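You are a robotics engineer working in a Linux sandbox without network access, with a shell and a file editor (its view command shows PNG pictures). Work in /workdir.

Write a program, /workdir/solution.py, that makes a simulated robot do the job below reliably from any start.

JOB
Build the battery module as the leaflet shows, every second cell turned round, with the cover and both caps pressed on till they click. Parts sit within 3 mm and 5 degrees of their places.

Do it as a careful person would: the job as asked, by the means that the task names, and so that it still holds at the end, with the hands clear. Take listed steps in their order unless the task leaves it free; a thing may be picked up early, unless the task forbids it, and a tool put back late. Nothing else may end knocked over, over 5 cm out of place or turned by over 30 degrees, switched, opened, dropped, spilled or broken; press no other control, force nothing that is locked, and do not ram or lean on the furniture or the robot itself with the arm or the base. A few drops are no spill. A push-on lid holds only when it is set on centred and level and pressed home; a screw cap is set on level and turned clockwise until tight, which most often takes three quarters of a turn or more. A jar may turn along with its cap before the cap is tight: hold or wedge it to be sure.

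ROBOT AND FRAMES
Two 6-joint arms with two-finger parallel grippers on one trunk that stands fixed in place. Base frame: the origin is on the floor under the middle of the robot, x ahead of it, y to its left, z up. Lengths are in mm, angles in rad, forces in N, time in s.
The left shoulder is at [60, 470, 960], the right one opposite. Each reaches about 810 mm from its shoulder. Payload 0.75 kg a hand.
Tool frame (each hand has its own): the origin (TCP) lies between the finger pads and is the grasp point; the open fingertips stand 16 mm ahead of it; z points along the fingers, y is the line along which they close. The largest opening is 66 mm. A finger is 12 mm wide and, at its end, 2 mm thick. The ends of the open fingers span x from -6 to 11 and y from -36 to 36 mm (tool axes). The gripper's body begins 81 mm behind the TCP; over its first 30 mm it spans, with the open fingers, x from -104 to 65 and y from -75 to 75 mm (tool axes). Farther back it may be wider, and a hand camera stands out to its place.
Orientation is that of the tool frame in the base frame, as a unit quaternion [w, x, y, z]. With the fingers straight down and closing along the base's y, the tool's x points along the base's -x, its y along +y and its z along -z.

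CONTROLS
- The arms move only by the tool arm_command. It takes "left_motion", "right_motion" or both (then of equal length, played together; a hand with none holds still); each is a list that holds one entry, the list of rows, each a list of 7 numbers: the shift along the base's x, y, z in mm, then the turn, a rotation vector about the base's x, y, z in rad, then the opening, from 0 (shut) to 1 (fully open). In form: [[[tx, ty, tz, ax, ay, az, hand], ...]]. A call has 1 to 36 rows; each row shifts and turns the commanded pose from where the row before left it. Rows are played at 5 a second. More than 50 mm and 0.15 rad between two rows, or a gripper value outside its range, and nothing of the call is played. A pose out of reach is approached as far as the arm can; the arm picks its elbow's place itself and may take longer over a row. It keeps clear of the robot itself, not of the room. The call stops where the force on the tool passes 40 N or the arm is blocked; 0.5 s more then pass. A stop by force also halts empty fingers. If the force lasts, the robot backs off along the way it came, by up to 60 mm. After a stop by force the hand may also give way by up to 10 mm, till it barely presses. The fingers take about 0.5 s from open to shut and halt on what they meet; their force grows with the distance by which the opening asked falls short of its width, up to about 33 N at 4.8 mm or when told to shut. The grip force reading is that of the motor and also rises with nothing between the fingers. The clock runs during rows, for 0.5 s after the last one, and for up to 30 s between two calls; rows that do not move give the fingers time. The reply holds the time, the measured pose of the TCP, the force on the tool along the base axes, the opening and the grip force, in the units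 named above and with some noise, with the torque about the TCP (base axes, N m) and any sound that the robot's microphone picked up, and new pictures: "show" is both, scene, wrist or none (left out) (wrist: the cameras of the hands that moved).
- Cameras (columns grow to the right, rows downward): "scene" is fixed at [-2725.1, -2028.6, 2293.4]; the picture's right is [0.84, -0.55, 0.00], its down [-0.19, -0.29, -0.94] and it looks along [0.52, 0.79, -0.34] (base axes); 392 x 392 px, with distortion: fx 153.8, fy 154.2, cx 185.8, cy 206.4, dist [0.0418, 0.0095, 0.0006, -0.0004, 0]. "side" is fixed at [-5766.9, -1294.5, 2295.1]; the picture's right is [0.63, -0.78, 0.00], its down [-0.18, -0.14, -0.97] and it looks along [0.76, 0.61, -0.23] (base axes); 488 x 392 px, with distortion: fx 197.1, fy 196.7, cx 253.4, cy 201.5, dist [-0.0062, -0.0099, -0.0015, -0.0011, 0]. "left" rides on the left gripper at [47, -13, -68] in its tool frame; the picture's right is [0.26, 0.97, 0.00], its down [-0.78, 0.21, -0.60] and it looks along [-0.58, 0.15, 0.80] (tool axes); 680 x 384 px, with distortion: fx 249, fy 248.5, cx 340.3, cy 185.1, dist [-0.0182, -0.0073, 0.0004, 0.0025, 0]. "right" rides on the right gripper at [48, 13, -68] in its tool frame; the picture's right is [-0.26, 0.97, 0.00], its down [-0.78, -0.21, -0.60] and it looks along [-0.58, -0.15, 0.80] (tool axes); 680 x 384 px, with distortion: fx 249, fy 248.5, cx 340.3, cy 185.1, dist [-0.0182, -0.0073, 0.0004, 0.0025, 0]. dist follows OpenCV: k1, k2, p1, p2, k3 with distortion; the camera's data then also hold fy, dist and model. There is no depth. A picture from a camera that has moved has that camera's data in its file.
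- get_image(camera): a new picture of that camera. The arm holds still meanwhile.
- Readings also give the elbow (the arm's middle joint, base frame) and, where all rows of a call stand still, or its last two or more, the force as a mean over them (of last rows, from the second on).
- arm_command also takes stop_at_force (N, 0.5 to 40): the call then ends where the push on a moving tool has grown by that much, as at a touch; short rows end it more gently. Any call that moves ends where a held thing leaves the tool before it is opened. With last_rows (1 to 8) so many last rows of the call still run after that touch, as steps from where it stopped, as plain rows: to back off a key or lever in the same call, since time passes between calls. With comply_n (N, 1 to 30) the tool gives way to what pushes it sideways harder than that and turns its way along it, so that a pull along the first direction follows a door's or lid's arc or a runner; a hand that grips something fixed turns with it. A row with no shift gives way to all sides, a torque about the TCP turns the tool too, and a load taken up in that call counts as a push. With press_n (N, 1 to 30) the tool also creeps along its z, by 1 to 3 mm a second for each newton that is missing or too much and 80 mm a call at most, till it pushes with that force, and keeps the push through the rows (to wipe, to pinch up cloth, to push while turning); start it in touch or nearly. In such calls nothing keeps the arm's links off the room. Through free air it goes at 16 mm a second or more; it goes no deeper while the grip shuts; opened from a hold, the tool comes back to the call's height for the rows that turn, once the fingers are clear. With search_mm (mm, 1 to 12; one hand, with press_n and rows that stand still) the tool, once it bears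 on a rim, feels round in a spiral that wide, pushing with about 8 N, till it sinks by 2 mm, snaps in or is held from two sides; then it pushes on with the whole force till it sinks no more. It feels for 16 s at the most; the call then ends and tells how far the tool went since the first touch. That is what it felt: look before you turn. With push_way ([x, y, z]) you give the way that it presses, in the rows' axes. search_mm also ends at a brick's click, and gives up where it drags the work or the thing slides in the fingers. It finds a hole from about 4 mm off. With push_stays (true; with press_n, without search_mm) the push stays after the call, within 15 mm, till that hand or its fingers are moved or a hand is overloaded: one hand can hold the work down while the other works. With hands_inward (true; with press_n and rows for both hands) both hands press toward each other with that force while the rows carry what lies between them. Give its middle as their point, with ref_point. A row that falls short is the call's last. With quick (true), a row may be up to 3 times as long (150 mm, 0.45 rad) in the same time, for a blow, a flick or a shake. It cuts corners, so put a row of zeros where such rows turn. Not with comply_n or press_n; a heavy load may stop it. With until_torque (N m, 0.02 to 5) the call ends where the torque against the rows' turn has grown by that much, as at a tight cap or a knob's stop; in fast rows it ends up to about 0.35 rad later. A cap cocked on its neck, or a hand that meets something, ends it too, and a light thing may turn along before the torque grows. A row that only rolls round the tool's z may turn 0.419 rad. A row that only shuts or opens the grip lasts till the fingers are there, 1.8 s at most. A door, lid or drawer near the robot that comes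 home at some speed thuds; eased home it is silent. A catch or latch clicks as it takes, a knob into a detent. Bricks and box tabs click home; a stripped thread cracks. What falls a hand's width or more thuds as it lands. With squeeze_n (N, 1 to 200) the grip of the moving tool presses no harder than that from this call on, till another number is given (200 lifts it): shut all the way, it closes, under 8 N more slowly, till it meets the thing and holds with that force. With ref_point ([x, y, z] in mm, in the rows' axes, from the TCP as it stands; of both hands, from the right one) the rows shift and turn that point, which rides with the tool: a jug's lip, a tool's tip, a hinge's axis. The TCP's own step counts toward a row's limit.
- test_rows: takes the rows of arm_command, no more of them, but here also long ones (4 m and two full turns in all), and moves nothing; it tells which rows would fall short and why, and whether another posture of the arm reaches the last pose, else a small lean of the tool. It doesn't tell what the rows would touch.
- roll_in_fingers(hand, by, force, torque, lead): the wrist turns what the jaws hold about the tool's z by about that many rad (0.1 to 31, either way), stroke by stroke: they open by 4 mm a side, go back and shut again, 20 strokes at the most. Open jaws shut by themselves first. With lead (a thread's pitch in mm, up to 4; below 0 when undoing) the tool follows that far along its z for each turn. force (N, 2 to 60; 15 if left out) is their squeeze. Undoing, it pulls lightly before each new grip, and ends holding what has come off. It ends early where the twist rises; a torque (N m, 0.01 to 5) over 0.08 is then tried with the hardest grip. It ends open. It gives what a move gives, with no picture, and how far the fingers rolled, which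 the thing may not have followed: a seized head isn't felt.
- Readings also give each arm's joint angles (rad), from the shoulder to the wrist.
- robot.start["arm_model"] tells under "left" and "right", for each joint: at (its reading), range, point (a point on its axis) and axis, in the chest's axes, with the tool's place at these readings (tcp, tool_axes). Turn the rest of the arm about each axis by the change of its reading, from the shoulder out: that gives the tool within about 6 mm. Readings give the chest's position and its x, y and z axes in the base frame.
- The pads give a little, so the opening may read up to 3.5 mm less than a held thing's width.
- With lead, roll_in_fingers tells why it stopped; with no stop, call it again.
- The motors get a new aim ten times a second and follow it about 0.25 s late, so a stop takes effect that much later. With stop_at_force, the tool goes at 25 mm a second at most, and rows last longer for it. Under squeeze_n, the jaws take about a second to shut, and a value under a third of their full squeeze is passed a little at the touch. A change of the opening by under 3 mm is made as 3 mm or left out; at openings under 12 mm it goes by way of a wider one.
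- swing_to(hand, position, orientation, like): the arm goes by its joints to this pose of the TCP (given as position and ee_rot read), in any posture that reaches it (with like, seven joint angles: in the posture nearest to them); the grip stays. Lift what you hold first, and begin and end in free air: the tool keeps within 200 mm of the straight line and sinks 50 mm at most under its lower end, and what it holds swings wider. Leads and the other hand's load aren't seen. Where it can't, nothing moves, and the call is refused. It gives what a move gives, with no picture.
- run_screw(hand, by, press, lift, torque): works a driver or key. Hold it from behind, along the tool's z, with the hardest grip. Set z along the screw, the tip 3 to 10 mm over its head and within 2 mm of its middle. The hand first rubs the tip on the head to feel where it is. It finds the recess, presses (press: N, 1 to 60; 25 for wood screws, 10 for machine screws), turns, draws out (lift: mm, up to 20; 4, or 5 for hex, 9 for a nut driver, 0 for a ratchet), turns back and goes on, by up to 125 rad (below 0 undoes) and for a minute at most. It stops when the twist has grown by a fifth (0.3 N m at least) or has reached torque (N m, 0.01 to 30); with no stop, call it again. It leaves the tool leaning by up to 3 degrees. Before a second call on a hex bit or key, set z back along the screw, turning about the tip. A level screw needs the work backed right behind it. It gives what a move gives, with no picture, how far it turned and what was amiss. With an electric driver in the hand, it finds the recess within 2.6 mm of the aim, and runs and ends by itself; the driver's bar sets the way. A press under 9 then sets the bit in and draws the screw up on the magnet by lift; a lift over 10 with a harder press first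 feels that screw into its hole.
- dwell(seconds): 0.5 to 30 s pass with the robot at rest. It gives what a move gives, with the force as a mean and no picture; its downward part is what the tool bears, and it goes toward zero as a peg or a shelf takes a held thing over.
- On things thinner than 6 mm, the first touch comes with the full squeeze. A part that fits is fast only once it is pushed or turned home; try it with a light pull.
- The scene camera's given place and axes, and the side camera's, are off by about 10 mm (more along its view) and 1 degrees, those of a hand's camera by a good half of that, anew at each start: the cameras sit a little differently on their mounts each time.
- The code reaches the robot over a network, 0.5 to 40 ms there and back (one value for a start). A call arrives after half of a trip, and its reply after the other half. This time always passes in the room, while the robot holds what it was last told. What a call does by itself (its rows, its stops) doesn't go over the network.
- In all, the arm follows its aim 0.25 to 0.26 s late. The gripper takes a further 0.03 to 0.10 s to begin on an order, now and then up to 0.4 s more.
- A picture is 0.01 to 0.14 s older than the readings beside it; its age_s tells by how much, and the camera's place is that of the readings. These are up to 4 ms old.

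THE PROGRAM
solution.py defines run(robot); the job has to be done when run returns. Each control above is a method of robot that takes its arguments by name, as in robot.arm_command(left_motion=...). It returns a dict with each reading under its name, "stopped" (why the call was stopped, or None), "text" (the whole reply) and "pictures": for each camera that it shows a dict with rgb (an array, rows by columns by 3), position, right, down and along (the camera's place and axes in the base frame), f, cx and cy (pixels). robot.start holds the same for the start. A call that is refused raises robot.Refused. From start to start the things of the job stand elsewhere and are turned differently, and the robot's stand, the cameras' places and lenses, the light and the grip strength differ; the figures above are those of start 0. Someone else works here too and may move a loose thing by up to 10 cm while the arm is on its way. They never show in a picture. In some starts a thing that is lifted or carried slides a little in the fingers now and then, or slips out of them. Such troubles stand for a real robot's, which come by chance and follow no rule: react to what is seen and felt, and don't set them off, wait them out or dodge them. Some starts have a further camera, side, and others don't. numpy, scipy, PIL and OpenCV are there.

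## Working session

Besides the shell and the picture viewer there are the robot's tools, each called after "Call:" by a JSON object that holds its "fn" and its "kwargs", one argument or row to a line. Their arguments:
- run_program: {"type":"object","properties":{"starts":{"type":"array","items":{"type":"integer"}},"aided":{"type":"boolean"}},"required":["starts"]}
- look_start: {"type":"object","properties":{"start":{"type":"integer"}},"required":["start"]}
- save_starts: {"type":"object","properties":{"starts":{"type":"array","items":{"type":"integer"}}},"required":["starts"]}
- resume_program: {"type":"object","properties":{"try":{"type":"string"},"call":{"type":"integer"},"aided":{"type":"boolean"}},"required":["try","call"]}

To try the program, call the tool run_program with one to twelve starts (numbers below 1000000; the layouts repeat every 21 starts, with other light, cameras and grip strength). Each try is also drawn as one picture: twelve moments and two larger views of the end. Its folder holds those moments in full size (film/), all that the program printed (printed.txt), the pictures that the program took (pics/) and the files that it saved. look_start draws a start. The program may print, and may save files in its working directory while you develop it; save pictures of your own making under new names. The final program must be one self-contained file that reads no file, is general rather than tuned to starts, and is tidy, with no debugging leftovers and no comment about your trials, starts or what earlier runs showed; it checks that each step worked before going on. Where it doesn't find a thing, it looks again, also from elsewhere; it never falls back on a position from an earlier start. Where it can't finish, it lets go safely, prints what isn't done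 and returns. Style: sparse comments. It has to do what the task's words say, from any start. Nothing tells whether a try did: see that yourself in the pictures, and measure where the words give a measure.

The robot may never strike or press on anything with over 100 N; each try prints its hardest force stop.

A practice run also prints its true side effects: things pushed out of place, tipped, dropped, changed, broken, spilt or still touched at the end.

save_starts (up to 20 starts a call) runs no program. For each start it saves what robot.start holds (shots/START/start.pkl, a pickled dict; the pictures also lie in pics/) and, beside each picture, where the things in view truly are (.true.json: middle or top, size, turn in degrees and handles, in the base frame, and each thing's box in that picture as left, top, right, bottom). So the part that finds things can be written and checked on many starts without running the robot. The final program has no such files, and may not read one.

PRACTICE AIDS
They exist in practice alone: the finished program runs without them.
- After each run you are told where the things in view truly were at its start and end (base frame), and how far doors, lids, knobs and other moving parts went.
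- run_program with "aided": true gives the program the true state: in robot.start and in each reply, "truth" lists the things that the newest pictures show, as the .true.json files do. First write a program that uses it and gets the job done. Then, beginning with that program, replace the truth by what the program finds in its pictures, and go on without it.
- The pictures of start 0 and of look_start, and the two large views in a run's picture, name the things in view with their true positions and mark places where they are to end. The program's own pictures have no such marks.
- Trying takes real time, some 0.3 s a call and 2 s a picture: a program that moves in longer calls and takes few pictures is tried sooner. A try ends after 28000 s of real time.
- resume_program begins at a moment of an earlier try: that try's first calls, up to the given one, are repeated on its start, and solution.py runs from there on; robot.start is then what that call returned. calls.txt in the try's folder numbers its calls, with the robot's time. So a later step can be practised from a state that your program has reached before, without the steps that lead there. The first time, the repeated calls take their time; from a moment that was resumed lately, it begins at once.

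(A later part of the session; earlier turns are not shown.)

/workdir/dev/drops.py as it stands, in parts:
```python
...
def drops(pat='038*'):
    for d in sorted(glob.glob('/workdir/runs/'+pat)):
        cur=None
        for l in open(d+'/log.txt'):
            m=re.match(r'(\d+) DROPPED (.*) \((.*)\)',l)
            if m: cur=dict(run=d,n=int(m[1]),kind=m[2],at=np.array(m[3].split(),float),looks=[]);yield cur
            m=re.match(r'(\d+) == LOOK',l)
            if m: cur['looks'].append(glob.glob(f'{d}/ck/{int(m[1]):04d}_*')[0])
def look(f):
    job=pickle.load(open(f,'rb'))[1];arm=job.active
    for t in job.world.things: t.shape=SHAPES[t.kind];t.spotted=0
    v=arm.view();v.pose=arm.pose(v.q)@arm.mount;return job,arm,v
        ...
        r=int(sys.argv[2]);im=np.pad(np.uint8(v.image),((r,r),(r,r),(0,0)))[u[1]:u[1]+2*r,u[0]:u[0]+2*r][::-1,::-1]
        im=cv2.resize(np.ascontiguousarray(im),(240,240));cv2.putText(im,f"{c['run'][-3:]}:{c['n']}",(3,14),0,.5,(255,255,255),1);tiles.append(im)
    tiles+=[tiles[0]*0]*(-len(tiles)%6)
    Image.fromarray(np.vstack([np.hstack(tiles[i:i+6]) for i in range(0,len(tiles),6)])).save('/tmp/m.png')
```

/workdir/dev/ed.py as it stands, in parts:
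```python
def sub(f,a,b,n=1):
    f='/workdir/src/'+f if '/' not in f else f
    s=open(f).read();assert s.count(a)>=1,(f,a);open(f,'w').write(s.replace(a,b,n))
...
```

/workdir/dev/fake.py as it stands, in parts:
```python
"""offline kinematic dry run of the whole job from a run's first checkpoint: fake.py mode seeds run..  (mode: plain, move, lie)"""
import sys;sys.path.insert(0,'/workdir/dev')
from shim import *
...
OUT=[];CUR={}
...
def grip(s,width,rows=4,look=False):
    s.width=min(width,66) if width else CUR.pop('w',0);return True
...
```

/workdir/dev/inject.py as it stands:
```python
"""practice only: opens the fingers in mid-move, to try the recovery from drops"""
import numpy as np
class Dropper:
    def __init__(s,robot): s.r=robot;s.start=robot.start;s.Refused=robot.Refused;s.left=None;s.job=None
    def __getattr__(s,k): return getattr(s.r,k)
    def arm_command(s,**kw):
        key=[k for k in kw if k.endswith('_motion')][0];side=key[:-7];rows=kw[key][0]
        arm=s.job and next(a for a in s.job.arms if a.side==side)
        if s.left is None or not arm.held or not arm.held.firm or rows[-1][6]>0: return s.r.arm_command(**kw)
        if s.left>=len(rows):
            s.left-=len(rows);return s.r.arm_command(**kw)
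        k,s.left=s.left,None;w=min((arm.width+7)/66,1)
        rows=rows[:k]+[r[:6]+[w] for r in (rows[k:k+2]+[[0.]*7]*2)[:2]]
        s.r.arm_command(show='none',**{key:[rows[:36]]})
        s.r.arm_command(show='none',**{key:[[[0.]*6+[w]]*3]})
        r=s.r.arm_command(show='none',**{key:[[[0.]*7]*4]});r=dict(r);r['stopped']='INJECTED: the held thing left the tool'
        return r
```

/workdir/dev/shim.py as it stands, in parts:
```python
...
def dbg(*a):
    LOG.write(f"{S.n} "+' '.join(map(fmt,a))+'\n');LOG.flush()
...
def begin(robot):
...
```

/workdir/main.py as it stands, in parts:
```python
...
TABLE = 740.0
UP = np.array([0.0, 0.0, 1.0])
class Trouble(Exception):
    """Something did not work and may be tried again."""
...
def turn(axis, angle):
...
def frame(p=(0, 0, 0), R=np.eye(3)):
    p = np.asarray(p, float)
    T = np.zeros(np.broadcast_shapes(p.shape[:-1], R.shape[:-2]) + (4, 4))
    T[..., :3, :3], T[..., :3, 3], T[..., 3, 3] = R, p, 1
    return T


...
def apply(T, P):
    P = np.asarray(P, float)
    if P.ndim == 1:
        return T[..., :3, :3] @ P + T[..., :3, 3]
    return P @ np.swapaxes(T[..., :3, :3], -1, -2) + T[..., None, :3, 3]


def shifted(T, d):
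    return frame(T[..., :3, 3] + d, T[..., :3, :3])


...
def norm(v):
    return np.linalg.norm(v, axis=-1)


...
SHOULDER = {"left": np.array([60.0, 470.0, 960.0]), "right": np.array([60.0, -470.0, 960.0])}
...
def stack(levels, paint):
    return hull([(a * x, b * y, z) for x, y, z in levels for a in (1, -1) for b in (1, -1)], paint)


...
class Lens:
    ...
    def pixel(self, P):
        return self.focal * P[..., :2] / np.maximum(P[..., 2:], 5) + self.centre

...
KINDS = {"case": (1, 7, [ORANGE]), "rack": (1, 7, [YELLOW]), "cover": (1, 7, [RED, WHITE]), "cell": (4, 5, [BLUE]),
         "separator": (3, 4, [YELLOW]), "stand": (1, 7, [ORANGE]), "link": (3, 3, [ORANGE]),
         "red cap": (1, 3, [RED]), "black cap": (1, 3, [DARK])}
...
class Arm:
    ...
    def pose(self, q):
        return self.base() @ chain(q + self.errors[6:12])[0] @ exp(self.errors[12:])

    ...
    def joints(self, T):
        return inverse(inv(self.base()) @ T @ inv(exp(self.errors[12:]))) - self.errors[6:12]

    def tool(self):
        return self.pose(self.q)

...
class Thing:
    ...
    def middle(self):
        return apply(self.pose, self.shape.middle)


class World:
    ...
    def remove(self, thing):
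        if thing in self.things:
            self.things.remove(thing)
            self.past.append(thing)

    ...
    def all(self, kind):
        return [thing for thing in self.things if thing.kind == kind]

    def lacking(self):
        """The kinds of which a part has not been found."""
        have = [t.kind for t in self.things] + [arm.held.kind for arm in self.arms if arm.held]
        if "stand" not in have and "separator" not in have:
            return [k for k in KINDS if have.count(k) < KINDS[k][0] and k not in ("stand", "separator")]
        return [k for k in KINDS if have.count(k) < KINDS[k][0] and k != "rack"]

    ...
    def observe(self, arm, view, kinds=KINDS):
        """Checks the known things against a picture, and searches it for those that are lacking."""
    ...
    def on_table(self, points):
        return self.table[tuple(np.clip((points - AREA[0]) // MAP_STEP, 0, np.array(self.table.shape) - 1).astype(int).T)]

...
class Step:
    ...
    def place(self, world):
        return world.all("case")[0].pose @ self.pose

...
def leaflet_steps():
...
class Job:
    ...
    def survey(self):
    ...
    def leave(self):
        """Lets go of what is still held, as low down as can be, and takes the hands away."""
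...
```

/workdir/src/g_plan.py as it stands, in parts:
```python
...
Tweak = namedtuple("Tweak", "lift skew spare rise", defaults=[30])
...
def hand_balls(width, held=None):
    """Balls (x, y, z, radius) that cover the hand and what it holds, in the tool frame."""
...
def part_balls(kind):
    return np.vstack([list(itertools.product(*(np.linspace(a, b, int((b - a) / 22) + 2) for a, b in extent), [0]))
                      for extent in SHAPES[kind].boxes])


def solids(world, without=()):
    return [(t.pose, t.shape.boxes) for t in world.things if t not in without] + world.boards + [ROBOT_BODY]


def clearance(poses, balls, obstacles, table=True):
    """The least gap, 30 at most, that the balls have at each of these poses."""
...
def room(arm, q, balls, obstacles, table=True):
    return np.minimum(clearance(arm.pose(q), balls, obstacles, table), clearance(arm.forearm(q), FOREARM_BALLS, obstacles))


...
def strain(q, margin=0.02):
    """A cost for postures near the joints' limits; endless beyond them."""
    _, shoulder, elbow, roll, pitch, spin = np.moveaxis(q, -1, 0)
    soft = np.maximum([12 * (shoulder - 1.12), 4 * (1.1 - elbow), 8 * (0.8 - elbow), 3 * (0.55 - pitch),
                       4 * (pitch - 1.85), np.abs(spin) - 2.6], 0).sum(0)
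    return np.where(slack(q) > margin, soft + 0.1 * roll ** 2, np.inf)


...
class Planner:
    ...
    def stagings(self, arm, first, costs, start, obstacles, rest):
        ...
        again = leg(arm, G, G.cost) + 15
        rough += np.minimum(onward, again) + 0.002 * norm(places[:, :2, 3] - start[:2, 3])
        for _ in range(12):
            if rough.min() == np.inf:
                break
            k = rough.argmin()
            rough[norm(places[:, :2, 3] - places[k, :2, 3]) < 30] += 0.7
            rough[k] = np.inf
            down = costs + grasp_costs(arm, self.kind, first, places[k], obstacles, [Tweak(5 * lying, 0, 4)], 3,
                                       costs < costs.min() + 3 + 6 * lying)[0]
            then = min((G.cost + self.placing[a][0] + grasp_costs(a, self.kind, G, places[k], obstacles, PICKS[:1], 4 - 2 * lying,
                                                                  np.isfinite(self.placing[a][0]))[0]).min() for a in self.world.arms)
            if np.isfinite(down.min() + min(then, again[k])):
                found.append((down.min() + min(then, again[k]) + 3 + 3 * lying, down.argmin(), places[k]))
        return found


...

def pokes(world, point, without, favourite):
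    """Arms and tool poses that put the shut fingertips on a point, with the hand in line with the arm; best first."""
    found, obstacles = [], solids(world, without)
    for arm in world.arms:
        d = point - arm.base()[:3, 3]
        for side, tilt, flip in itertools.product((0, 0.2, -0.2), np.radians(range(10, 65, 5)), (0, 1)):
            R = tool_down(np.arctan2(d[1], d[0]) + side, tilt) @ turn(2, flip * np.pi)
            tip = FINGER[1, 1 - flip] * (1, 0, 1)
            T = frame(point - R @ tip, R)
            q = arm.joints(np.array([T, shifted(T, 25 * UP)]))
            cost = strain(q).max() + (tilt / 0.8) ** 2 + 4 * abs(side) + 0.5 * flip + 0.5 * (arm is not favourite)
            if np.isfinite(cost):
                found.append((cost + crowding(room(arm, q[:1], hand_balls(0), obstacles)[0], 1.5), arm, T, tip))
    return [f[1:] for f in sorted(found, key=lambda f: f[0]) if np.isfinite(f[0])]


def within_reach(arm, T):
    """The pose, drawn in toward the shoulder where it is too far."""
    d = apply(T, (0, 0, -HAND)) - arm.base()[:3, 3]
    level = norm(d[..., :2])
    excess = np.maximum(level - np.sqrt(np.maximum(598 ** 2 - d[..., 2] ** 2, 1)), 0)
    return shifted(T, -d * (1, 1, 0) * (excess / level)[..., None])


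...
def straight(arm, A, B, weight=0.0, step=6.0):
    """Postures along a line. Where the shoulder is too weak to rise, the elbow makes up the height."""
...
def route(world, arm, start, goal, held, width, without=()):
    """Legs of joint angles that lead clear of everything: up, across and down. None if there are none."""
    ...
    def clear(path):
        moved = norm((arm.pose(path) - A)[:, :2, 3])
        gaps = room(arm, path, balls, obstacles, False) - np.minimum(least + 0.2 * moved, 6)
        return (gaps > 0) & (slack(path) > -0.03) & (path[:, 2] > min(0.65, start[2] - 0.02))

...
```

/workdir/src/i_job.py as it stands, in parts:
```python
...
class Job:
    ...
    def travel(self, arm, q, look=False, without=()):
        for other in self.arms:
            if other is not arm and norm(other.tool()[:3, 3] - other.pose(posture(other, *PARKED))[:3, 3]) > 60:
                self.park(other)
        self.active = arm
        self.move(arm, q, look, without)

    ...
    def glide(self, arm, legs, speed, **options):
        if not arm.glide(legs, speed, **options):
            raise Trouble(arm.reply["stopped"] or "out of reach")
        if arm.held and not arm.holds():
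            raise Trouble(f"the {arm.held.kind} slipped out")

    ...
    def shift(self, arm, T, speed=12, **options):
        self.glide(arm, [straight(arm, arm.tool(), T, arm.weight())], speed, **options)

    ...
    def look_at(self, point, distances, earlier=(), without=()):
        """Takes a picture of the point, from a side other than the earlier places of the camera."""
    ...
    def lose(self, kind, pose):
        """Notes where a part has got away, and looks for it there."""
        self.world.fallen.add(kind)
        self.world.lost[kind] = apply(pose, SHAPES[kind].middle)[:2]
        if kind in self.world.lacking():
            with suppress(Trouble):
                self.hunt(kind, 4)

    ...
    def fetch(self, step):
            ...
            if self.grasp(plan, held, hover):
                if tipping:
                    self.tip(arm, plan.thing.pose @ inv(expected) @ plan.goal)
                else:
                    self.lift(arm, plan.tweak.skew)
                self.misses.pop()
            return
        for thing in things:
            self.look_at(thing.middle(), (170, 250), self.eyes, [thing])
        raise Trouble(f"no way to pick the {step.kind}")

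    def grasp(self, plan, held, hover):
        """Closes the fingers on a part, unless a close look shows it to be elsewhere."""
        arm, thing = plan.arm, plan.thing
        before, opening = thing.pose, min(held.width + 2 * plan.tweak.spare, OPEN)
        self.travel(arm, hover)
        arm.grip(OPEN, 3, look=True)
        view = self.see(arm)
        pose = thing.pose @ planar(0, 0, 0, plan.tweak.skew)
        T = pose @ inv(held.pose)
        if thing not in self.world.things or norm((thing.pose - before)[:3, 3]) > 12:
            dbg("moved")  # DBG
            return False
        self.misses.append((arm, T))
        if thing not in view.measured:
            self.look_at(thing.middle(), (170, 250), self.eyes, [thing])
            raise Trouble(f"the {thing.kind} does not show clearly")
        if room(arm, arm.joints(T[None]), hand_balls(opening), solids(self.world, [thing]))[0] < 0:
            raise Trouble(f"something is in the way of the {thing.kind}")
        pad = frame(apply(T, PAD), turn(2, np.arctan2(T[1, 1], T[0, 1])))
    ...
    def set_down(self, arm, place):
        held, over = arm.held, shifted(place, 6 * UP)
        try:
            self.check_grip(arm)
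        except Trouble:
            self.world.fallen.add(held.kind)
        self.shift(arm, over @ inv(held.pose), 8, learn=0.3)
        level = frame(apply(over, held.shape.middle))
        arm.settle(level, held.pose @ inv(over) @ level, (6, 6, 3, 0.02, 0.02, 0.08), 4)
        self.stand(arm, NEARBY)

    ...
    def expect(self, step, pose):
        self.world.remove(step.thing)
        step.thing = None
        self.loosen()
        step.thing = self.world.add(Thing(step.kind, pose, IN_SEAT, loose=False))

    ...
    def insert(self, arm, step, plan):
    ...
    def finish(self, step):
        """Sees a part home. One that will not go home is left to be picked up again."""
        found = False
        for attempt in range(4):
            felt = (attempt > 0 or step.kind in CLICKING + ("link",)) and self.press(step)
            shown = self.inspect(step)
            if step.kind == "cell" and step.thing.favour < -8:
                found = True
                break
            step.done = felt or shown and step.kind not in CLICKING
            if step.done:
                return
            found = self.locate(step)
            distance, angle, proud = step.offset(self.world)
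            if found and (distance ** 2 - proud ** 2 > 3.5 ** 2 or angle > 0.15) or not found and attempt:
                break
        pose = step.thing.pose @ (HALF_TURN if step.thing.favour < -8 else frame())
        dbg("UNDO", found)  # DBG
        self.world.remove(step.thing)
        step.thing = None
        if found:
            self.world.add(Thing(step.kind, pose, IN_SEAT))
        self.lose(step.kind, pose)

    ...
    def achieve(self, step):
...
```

```bash
cd /workdir; cat > /tmp/e2.py <<'EOF'
import sys;sys.path.insert(0,'/workdir/dev')
from ed import *
sub('g_plan.py','Tweak(5 * lying, 0, 4)','Tweak(7 * lying, 0, 4)')
sub('i_job.py','shifted(place, 6 * UP)','shifted(place, 7 * UP)')
EOF
python3 /tmp/e2.py; python3 dev/build.py; cat > dev/t_replan.py <<'EOF'
"""dry run of the recovery from the drops of run 038: t_replan.py KINDS [run:n ..]"""
import sys;sys.path.insert(0,'/workdir/dev')
from drops import *
import fake
from fake import OUT,CUR
kinds=sys.argv[1].split(',')
for c in list(drops()):
    k=c['kind'];name=f"{c['run'][-3:]}:{c['n']}"
    if k not in kinds or not c['looks'] or sys.argv[2:] and name not in sys.argv[2:]: continue
    job,arm,v=look(c['looks'][0]);w=job.world;w.fallen={k};old=set(w.things);w.observe(arm,v,[k])
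    new=[t for t in w.things if t not in old and t.kind==k]
    if not new and len(c['looks'])>1:
        job,arm,v=look(c['looks'][1]);w=job.world;w.fallen={k};w.observe(arm,v,[k]);new=[min(w.all(k),key=lambda t:norm(t.pose[:2,3]-c['at'][:2]))] if w.all(k) else []
    if not new: print(name,k,'not found');continue
    t=new[0];job.steps=leaflet_steps();job.misses=[]
    for u in w.all(k): u.loose=u is t
    step=[s for s in job.steps if s.kind==k][0]
    for s in job.steps[:job.steps.index(step)]:
        o=[u for u in w.all(s.kind) if u is not t and not any(u is x.thing for x in job.steps)]
        if o: w.remove(o[0])
        job.expect(s,s.place(w))
    CUR.update(job=job,calls=0,warn=None);OUT.clear();t0=fake.time.time();res='ok';main_=fake.main;main_.ATTEMPTS=7
    try: job.achieve(step)
    except Stuck as e: res='STUCK'
    o=' '.join(k if n==1 else f'{k}x{n}' for k,n in ((k,len(list(g))) for k,g in itertools.groupby(OUT)))
    print(name,k[:5],'%.0f z%.0f r%.0f'%(np.degrees(np.arccos(min(t.pose[2,2],1))),t.middle()[2]-TABLE,min(norm(t.middle()[:2]-p[:2]) for p in SHOULDER.values())),res,o[:100],'%.0fs'%(fake.time.time()-t0),flush=True)
EOF
cd dev; (python3 t_replan.py "red cap,black cap,cell" > /tmp/a.txt 2>&1 & python3 t_replan.py separator,link,cover; wait; cat /tmp/a.txt)
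```

```text
100:58 cover 0 z26 r725 ok r55 1s
100:72 link 0 z8 r386 ok r0> l45 9s
100:89 link 0 z8 r724 STUCK !no way to pick the linx7 21s
100:103 link 0 z8 r512 ok l55~0.3 6s
100:116 separ 0 z53 r615 ok r65 [q2 0.53] 1s
100:129 separ 42 z66 r593 ok r28L 1s
100:144 separ 95 z8 r481 ok r25L 2s
101:63 cover 0 z26 r621 ok r50 1s
101:80 link 0 z8 r390 ok r55 7s
101:93 link 0 z8 r298 ok r55 8s
101:108 separ 0 z53 r546 ok r60 2s
101:122 separ 90 z2 r759 STUCK !no way to pick the sepx7 5s
101:135 separ 0 z53 r540 ok r60 2s
106:64 cover 0 z26 r701 ok r50> r30 2s
106:91 link 0 z8 r541 ok r50 4s
106:103 link 0 z8 r507 ok r45 4s
106:122 separ 41 z65 r442 ok r4L 2s
106:136 separ 40 z66 r471 ok r5L 2s
106:153 separ 90 z14 r373 ok r42L 1s
109:58 cover 0 z26 r603 ok r25 [q2 0.51] 1s
109:74 link 0 z8 r610 ok r25 5s
109:86 link 0 z8 r470 ok r35 6s
109:99 link 90 z9 r684 STUCK !no way to pick the linx7 33s
109:114 separ 0 z79 r424 ok r35 1s
109:127 separ 90 z2 r530 STUCK !no way to pick the sepx7 6s
109:140 separ 63 z27 r520 ok r6L [q2 0.53] 2s
112:59 cover 0 z26 r516 ok r0 1s
112:71 link 0 z8 r328 ok r5 7s
112:84 link 90 z9 r596 ok r55L 9s
112:96 link 0 z8 r252 ok r10 8s
112:109 separ 0 z53 r371 ok r0 1s
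112:122 separ 0 z53 r350 ok r0 2s
112:135 separ 111 z19 r413 STUCK !no way to pick the sepx7 6s
100:31 red c 90 z12 r566 ok l55>L l45L 6s
100:43 black 180 z11 r541 ok l35>L l55L 6s
100:157 cell 90 z14 r487 ok r0>PL r10>PL r20> l50 8s
100:173 cell 0 z55 r377 ok l55 2s
100:186 cell 90 z45 r648 STUCK !no way to pick the celx7 5s
100:224 cell 90 z14 r613 ok l30>PL l40 {} 3s
101:32 red cap not found
101:48 black 180 z11 r561 ok l35>L l55L 7s
/workdir/main.py:1850: RuntimeWarning: invalid value encountered in arccos
  dbg("pick", step.name, arm.side, plan.thing.pose[:3, 3], "cost %.1f" % plan.cost, plan.tweak[1:3], plan.final, "tilt %.0f" % np.degrees(np.arccos(-T[2, 2])), held.width, "over %.1f q2 %.2f" % (arm.overload(q, held.weight), q[2]), "" if plan.thing.upright() else "LYING")  # DBG
101:151 cell 88 z24 r389 STUCK r55>PL r40>PL r35>PL rnan> l40 10s
101:170 cell 0 z55 r441 ok l55 1s
101:182 cell 0 z55 r565 ok l35 1s
101:200 cell 0 z55 r657 ok l40 {} 1s
106:31 red c 180 z11 r561 ok l35>L r55L 6s
106:44 black 0 z11 r595 ok l45 2s
106:166 cell 0 z55 r456 ok l10> r50 6s
106:184 cell 0 z55 r563 ok r50~-0.5 {} 4s
106:202 cell 0 z55 r576 ok l25> {} r50 7s
106:220 cell 0 z55 r616 ok l25> {} r50 6s
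109:30 red c 180 z11 r426 ok l45>L r40L 9s
109:43 black 0 z11 r615 ok l40 4s
109:153 cell 90 z14 r329 ok r45>PL r35>PL r40 4s
109:167 cell 90 z14 r460 ok l0>PL l15>PL l0> r40 9s
109:181 cell 0 z55 r604 ok l35> {} r40 7s
112:31 red c 180 z11 r661 ok l35>L r15L 8s
112:45 black 90 z12 r523 STUCK !no way to pick the blax7 22s
112:150 cell 0 z55 r595 ok r15 {0.05} 2s
112:164 cell 0 z55 r618 ok r25 {} 3s
112:178 cell 90 z45 r366 STUCK !no way to pick the celx7 7s
112:192 cell 0 z55 r574 ok l25> {} r0 8s
```

```bash
cd /workdir/dev; cat > /tmp/top.py <<'EOF'
import sys;sys.path.insert(0,'/workdir/dev')
from drops import *
names=sys.argv[1:];tiles=[]
for c in list(drops()):
    k=c['kind'];name=f"{c['run'][-3:]}:{c['n']}"
    if name not in names: continue
    job,arm,v=look(c['looks'][0]);w=job.world;w.fallen={k};old=set(w.things);w.observe(arm,v,[k])
    new=[t for t in w.things if t not in old and t.kind==k]
    p=new[0].middle() if new else np.r_[c['at'][:2],TABLE]
    g=np.stack(np.meshgrid(np.arange(150,-150,-1.),np.arange(150,-150,-1.),indexing='ij'),-1)+p[:2]
    u=np.float32(v.pixel(apply(inv(v.pose),np.dstack([g,np.full(g.shape[:2],TABLE+10)]))))
    im=cv2.remap(np.uint8(v.image),u[...,0],u[...,1],1)
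    px=lambda P:np.int32(np.c_[p[1]+150-P[:,1],p[0]+150-P[:,0]])
    for t in w.things: cv2.polylines(im,[cv2.convexHull(px(apply(t.pose,t.shape.vertices)))],True,(255,0,255) if t in new else (255,255,255),1)
    for s in SHOULDER.values():
        d=(s-p)[:2];d=d/norm(d);cv2.polylines(im,[px(np.array([p[:2]+d*90,p[:2]+d*(90+(900-norm((s-p)[:2]))/6)]))],False,(255,255,0),2)
    cv2.putText(im,name+' %d,%d'%tuple(p[:2]),(3,14),0,.5,(255,255,255),1);tiles.append(im)
tiles+=[tiles[0]*0]*(-len(tiles)%3)
Image.fromarray(np.vstack([np.hstack(tiles[i:i+3]) for i in range(0,len(tiles),3)])).save('/tmp/m.png')
EOF
python3 /tmp/top.py 100:89 101:122 109:99 109:127 112:135 100:186 112:178 112:45 101:32
```

```text
(no output)
```

View /tmp/m.png

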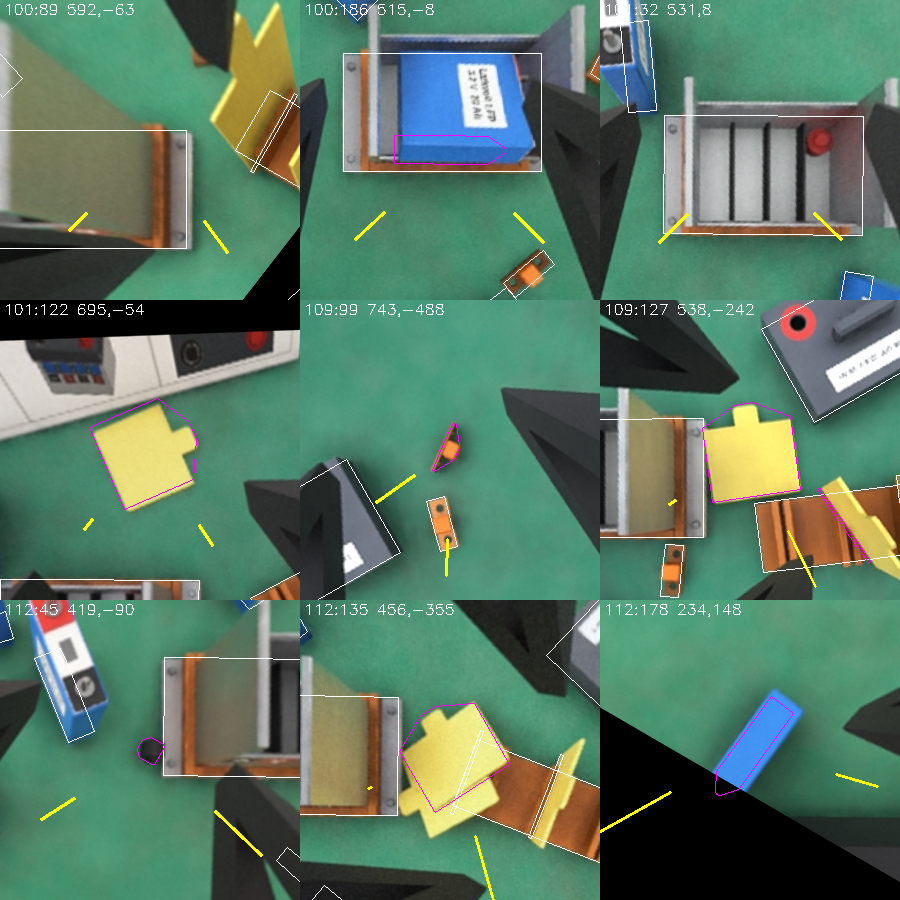

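```bash
cd /workdir; tail -12 runs/037_start95/log.txt | cut -c1-150; grep -n "==" runs/037_start95/log.txt | sed -n 16,24p; grep "==" runs/037_start81/log.txt | sed -n 8,14p; cat dev/sol_one.py; grep -c . runs/037_start95/calls.txt
```

```text
288 == separator 3 t=923 cpu=97 303MB
290 TROUBLE no way to pick the separator
290 == separator 3 t=931 cpu=98 303MB
293 TROUBLE no way to pick the separator
293 Traceback (most recent call last):
  File "solution.py", line 10, in run
    if not step.done: job.achieve(step)
                      ~~~~~~~~~~~^^^^^^
  File "/workdir/main.py", line 2130, in achieve
    raise Stuck(f"the {step.name} does not get into its place")
main.Stuck: the separator 3 does not get into its place

73:123 == cell 2 t=435 cpu=60 303MB
75:124 == above t=442 cpu=61 303MB
82:141 == cell 2 t=471 cpu=62 303MB
83:141 == cell 4 t=471 cpu=62 303MB
90:159 == cell 4 t=553 cpu=70 303MB
92:161 == above t=566 cpu=71 303MB
95:165 == cell 4 t=574 cpu=72 303MB
100:174 == cell 4 t=596 cpu=74 303MB
102:175 == above t=601 cpu=74 303MB
71 == cell 3 t=251 cpu=36 289MB
73 == above t=263 cpu=37 289MB
78 == cell 3 t=273 cpu=38 289MB
87 == cell 3 t=301 cpu=42 289MB
89 == cell 3 t=314 cpu=42 289MB
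import sys
sys.path.insert(0,'/workdir/dev')
from shim import *
def run(robot):
    job,S,resumed=begin(robot)
    try:
        if not resumed: job.survey()
        step=next(s for s in job.steps if not s.done)
        job.world.fallen|=set(job.world.lacking())
        job.achieve(step)
        job.leave()
        dbg('FINISHED');print('finished')
    except Exception: dbg(traceback.format_exc());print(traceback.format_exc()[-40:])
293
```

```bash
cd /workdir; grep -n "==\|DROP\|hunt\|pick" runs/037_start95/log.txt | sed -n '/DROP/,$p' | head -12 | cut -c1-150; cp dev/sol_one.py solution.py
```

```text
30:55 DROPPED cell (321.8 99.5 774.6)
31:55 == cell 3 t=210 cpu=32 280MB
32:58 hunt cell (320.0 100.0) True
33:60 hunt cell (340.0 120.0) True
34:62 hunt cell (405.0 70.0) True
35:66 hunt cell (680.0 -170.0) True
36:66 == cell 3 t=246 cpu=35 280MB
37:66 pick cell 3 right (318.5 96.5 740.0) cost 1.7 0 8 True tilt 35 28.00 over 1.3 q2 1.32 
38:72 at pick [-0.0 0.9 -1.2 | -0.0 0.0 -0.1]
43:76 == cell 3 t=275 cpu=40 280MB
45:77 == above t=283 cpu=41 280MB
53:91 == cell 3 t=309 cpu=42 280MB
```

```bash
cd /workdir; grep "==\|DROP\|hunt\|pick" runs/037_start95/log.txt | sed -n '/DROPPED sep/,$p' | head -8 | cut -c1-150;  grep "== separator 3" runs/037_start95/log.txt | head -3
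```

```text
198 DROPPED separator (564.7 -476.5 885.2)
198 == separator 1 t=650 cpu=78 303MB
201 hunt separator (565.0 -540.0) True
201 == separator 1 t=656 cpu=78 303MB
201 pick separator 1 right (537.5 -424.8 746.0) cost 1.0 0 8 True tilt 30 3 over 0.0 q2 1.92 
207 at pick [-1.1 1.2 0.5 | 0.4 0.2 -0.1]
209 == separator 1 t=678 cpu=79 303MB
213 == above t=704 cpu=80 303MB
251 == separator 3 t=804 cpu=84 303MB
253 == separator 3 t=811 cpu=85 303MB
255 == separator 3 t=816 cpu=86 303MB
```

Call:
{"fn": "resume_program", "kwargs": {
  "try": "037_start95",
  "call": 251,
  "aided": true
}}

```text
start 95: the program ran to its end; ended at 920 s after 34 calls; force stops 0; side effects: none; picture: runs/039_start95/film.png
truly, at the start (base frame, mm): slim prismatic cell middle [670.0, -125.0, 795.0], turned -44.0 degrees; slim prismatic cell middle [558.0, 8.0, 795.0], turned 10.0 degrees; slim prismatic cell middle [378.0, 0.0, 795.0], turned -117.0 degrees; slim prismatic cell middle [435.0, 233.0, 795.0], turned -170.0 degrees; cell separator middle [503.0, -372.0, 792.0], turned -57.0 degrees; push-on link middle [427.0, -234.0, 748.0], turned -54.0 degrees; cell separator middle [536.0, -422.0, 792.0], turned -57.0 degrees; push-on link middle [665.0, -476.0, 748.0], turned 97.0 degrees; cell separator middle [568.0, -473.0, 792.0], turned -57.0 degrees; push-on link middle [321.0, -322.0, 748.0], turned -71.0 degrees; module cover middle [754.0, -384.0, 765.0], turned -95.0 degrees; black terminal cap middle [647.0, 375.0, 751.0], turned 82.0 degrees; red terminal cap middle [611.0, 314.0, 751.0], turned -46.0 degrees; module case middle [555.0, -150.0, 798.0], turned -90.0 degrees; separator stand middle [536.0, -422.0, 755.0], turned -57.0 degrees
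truly, at the end (base frame, mm): slim prismatic cell middle [555.0, -200.0, 808.0], turned 90.0 degrees; slim prismatic cell middle [555.0, -133.0, 808.0], turned 90.0 degrees; slim prismatic cell middle [556.0, -100.0, 808.0], turned -90.0 degrees; slim prismatic cell middle [556.0, -166.0, 808.0], turned -90.0 degrees; cell separator middle [556.0, -150.0, 819.0], turned -90.0 degrees; push-on link middle [427.0, -234.0, 748.0], turned -54.0 degrees; push-on link middle [665.0, -476.0, 748.0], turned 97.0 degrees; cell separator middle [555.0, -184.0, 819.0], turned 90.0 degrees; push-on link middle [321.0, -322.0, 748.0], turned -71.0 degrees; module cover middle [754.0, -384.0, 765.0], turned -95.0 degrees; black terminal cap middle [647.0, 375.0, 751.0], turned 82.0 degrees; red terminal cap middle [611.0, 314.0, 751.0], turned -46.0 degrees; separator stand middle [536.0, -422.0, 755.0], turned -57.0 degrees
finished
```

```bash
cd /workdir; cut -c1-170 runs/039_start95/log.txt
```

```text
251 == separator 3 t=804 cpu=1 91MB
251 pick separator 3 right (578.5 -481.7 741.5) cost 11.2 0 3 True tilt 0 24 over 0.0 q2 0.89 LYING
261 at pick [0.3 -0.3 -1.7 | -0.1 -0.2 -0.0]
262 width 23.10 [0.4 -0.1 -1.5 | -0.0 -0.2 -0.0]
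263 slip? 0.34 0.75
263 grip 0.75 52 [-0.8 6.7 -0.5 | 4.8 0.6 0.2] 23.10
263 == separator 3 t=835 cpu=3 134MB
263 place separator 3 (557.4 -185.3 773.0) cost 0.9 26 True over 0.0 q2 1.37
270 == above t=886 cpu=3 134MB
270 grip 0.84 46 [-0.0 -0.9 -0.3 | -0.7 0.0 -0.0] 23.10
275 gate 76.50 (0.0 0.0) True [-0.7 -0.6 3.3 | -0.0 -0.3 0.1] [1.2 -0.5 -7.9 | 0.1 -1.5 0.2]
278 gate 36 (0.0 0.0) True [-1.0 -0.4 4.0 | -0.4 -0.1 0.3] [1.1 0.2 -7.8 | -0.1 -0.9 0.1]
279 end [-1.1 0.2 26.5 | 0.2 0.4 -0.1] (9.0 0.4 -3.7)
283 placed 0.10 0.89 0.01 -0.76 true (0.0 -1.0 0.0)
283 == separator 3 t=909 cpu=6 134MB
285 FINISHED
```

```bash
cd /workdir; cat > /tmp/e2.py <<'EOF'
import sys;sys.path.insert(0,'/workdir/dev')
from ed import *
sub('g_plan.py','def pokes(world, point, without, favourite):','def pokes(world, point, without, favourite=None, sides=(0, 0.2, -0.2)):')
sub('g_plan.py','itertools.product((0, 0.2, -0.2), np.radians(range(10, 65, 5)), (0, 1))','itertools.product(sides, np.radians(range(10, 65, 5)), (0, 1))')
sub('g_plan.py','def within_reach','''def drags(world, thing):
    """Arms, tool poses and shifts with which a fingertip on a low part slides it to a freer, nearer spot; best first."""
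    obstacles, balls, R, size = solids(world, [thing]), part_balls(thing.kind), thing.pose[:3, :3], thing.shape.high - thing.shape.low
    top = thing.middle() + UP * (size / 2 / (np.abs(R[2]) + 1e-6)).min()
    shifts = np.array([length * turn(2, k * np.pi / 8)[:, 0] for length in (50, 90, 130, 170) for k in range(16)])
    costs = (np.min([np.abs(norm((top + shifts - p)[:, :2]) - 430) for p in SHOULDER.values()], 0) / 60 + norm(shifts) / 150
             - clearance(frame(top + shifts), np.array([(0, 0, 0, size.max() / 2 + 40)]), obstacles, False) / 15)
    least = min(clearance(thing.pose[None], balls, obstacles, False)[0], 4) - 2
    for d in shifts[np.argsort(costs)] if top[2] < TABLE + 40 else []:
        path = shifted(thing.pose, np.linspace(0, 1, 12)[:, None] * d)
        if clearance(path, balls, obstacles, False).min() > least and world.on_table(apply(path, thing.shape.middle)[:, :2]).all():
            point = top + R @ (d @ R * (size > 60)) * 25 / norm(d)
            for arm, T, _ in pokes(world, point, [thing], sides=(0, 0.5, -0.5, 1, -1, 1.5, -1.5))[:12]:
                leg = straight(arm, T, shifted(T, d))
                if np.isfinite(strain(leg)).all() and room(arm, leg, hand_balls(0), obstacles, False).min() > 2:
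                    yield arm, T, d
                    break


def within_reach''')
sub('i_job.py','''            self.look_at(thing.middle(), (170, 250), self.eyes, [thing])
        raise Trouble(f"no way to pick the {step.kind}")
''','''            self.look_at(thing.middle(), (170, 250), self.eyes, [thing])
        if not any(thing in self.world.things and self.coax(thing) for thing in things):
            raise Trouble(f"no way to pick the {step.kind}")

    def coax(self, thing):
        """Slides a part that can't be gripped where it lies to a better spot, if there is a way."""
        for arm, T, d in itertools.islice(drags(self.world, thing), 8):
            above, low = arm.joints(shifted(T, 20 * UP)), shifted(T, -6 * UP)
            if route(self.world, arm, arm.q, above, None, 0) is not None:
                dbg("coax", arm.side, T[:3, 3], d, np.degrees(np.arccos(-T[2, 2])))  # DBG
                arm.grip(0, 3)
                self.travel(arm, above)
                self.world.remove(thing)
                with suppress(Trouble):
                    self.shift(arm, low, 5)
                    self.glide(arm, [straight(arm, low, shifted(low, d))], 10)
                dbg("coaxed", (arm.tool() - T)[:3, 3], arm.force)  # DBG
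                self.shift(arm, shifted(arm.tool(), 40 * UP))
                self.lose(thing.kind, shifted(thing.pose, d))
                return True
''')
EOF
python3 /tmp/e2.py; python3 dev/build.py; cat > solution.py <<'EOF'
import sys
sys.path.insert(0,'/workdir/dev')
from shim import *
def run(robot):
    job,S,resumed=begin(robot)
    try:
        w=job.world
        for t in [[t for t in w.all('separator') if t.loose][0],w.all('link')[0],w.all('link')[1],w.all('red cap')[0]]:
            old=set(w.things);dbg('from',t.kind,t.middle())
            dbg(job.coax(t))
            dbg('to',*[(u.middle(),u.pose[2,2]) for u in w.things if u not in old])
    except Exception: dbg(traceback.format_exc());print(traceback.format_exc()[-40:])
EOF
```

```text
(no output)
```

Call:
{"fn": "resume_program", "kwargs": {
  "try": "037_start95",
  "call": 251,
  "aided": true
}}

```text
start 95: the program ran to its end; ended at 930 s after 36 calls; force stops 0; side effects: none; picture: runs/040_start95/film.png
truly, at the start (base frame, mm): slim prismatic cell middle [670.0, -125.0, 795.0], turned -44.0 degrees; slim prismatic cell middle [558.0, 8.0, 795.0], turned 10.0 degrees; slim prismatic cell middle [378.0, 0.0, 795.0], turned -117.0 degrees; slim prismatic cell middle [435.0, 233.0, 795.0], turned -170.0 degrees; cell separator middle [503.0, -372.0, 792.0], turned -57.0 degrees; push-on link middle [427.0, -234.0, 748.0], turned -54.0 degrees; cell separator middle [536.0, -422.0, 792.0], turned -57.0 degrees; push-on link middle [665.0, -476.0, 748.0], turned 97.0 degrees; cell separator middle [568.0, -473.0, 792.0], turned -57.0 degrees; push-on link middle [321.0, -322.0, 748.0], turned -71.0 degrees; module cover middle [754.0, -384.0, 765.0], turned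 -95.0 degrees; black terminal cap middle [647.0, 375.0, 751.0], turned 82.0 degrees; red terminal cap middle [611.0, 314.0, 751.0], turned -46.0 degrees; module case middle [555.0, -150.0, 798.0], turned -90.0 degrees; separator stand middle [536.0, -422.0, 755.0], turned -57.0 degrees
truly, at the end (base frame, mm): slim prismatic cell middle [555.0, -200.0, 808.0], turned 90.0 degrees; slim prismatic cell middle [555.0, -133.0, 808.0], turned 90.0 degrees; slim prismatic cell middle [556.0, -100.0, 808.0], turned -90.0 degrees; slim prismatic cell middle [556.0, -166.0, 808.0], turned -90.0 degrees; cell separator middle [556.0, -150.0, 819.0], turned -90.0 degrees; push-on link middle [394.0, -267.0, 748.0], turned -54.0 degrees; cell separator middle [556.0, -116.0, 819.0], turned -90.0 degrees; push-on link middle [665.0, -476.0, 748.0], turned 97.0 degrees; cell separator middle [484.0, -639.0, 741.0], turned -56.0 degrees; push-on link middle [325.0, -150.0, 748.0], turned -71.0 degrees; module cover middle [754.0, -384.0, 765.0], turned -95.0 degrees; black terminal cap middle [647.0, 375.0, 751.0], turned 82.0 degrees; red terminal cap middle [604.0, 319.0, 752.0], turned -47.0 degrees; separator stand middle [536.0, -422.0, 755.0], turned -57.0 degrees
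```

```bash
cd /workdir; cut -c1-170 runs/040_start95/log.txt
```

```text
251 from separator (602.6 -521.6 741.5)
251 coax right (590.9 -540.1 760.3) (-120.2 -120.2 0.0) 10.00
256 coaxed (-114.7 -120.4 0.4) (3.8 -0.9 3.5)
259 hunt separator (480.0 -640.0) True
259 True
259 to (485.3 -640.8 741.5) 0.00
259 from link (322.8 -323.6 748.0)
259 coax right (328.0 -320.7 773.3) (0.0 170.0 0.0) 10.00
263 coaxed (4.6 171.2 1.3) (2.4 3.7 8.1)
266 hunt link (320.0 -155.0) True
266 True
266 to (327.6 -151.0 748.0) 1.00
266 from link (429.4 -235.7 748.0)
266 coax right (434.5 -232.5 773.3) (-35.4 -35.4 0.0) 10.00
270 coaxed (-32.5 -33.0 1.2) (-7.6 -4.8 6.9)
273 hunt link (395.0 -270.0) True
273 True
273 to (396.1 -268.5 748.0) 1.00
273 from red cap (615.8 311.6 750.9)
273 coax left (620.0 310.4 779.7) (-120.1 49.7 0.0) 15.00
278 coaxed (-120.8 48.9 -4.5) (2.0 -1.6 -2.4)
281 hunt red cap (495.0 360.0) True
283 hunt red cap (385.0 320.0) True
285 hunt red cap (605.0 305.0) True
287 hunt red cap (335.0 315.0) True
287 True
287 to (614.7 316.6 751.0) -1.00
```

```bash
cd /workdir; cat dev/rep.py; cat > dev/sol_drop.py <<'EOF'
import sys
sys.path.insert(0,'/workdir/dev')
from shim import *
from inject import Dropper
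ODDS={'cell':.22,'separator':.4,'link':.25,'cover':.2,'red cap':.7,'black cap':.7}
def run(robot):
    D=Dropper(robot);job,S,resumed=begin(D);D.job=job
    rng=np.random.default_rng(int(os.getcwd().split('_start')[-1]));stuck=[]
    if not resumed: job.survey()
    dbg('lacking',job.world.lacking())
    for step in job.steps:
        if step.done or any(not s.done for s in step.on): continue
        D.left=int(rng.integers(4,30)) if rng.random()<ODDS[step.kind] else None
        try: job.achieve(step)
        except Exception as e:
            dbg('STUCK',str(e) if isinstance(e,Stuck) else traceback.format_exc());stuck.append(step.name);D.left=None;job.leave()
            if len(stuck)>1: break
    job.leave()
    dbg('FINISHED',stuck);print('finished',stuck)
EOF
cp dev/sol_drop.py solution.py; rm -rf /tmp/src_041; cp -r src /tmp/src_041
```

```text
import sys,glob,re,collections
for d in sorted(glob.glob(f'/workdir/runs/{sys.argv[1]}*_start*')):
    try: L=open(d+'/log.txt').read().split('\n')
    except OSError: continue
    ck=[l for l in L if ' == ' in l]
    c=collections.OrderedDict()
    for l in L:
        for k,p in (('F40','  # .*40 N'),('blocked','  # .*blocked'),('DROP','DROPPED'),('reach','TROUBLE out of reach'),('thud','heard:(?! snap$)'),('moved',' moved'),('hunt',' hunt '),('slip?',r'slip\?'),('locate',' locate '),('UNDO','UNDO'),('LYING','LYING'),('setdown','set down')):
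            if re.search(p,l): c.setdefault(k,[]).append(l.split()[0])
        m=re.search(r'TROUBLE (?!stopped|out of reach)(.*)',l)
        if m: c.setdefault(m.group(1)[:40],[]).append(l.split()[0])
    err=[l for l in L if re.match(r'\S*(Error|Stuck|Trouble)',l)]
    print('##',d.split('/')[-1],'FINISHED' if any('FINISHED' in l for l in L) else 'FAILED '+' '.join(err[-1:])[:70],'|',ck[-1] if ck else '','gates',sum(' gate ' in l for l in L))
    if c: print('    '+'; '.join(f"{k}x{len(v)}@{','.join(v[:4])}" for k,v in c.items()))
```

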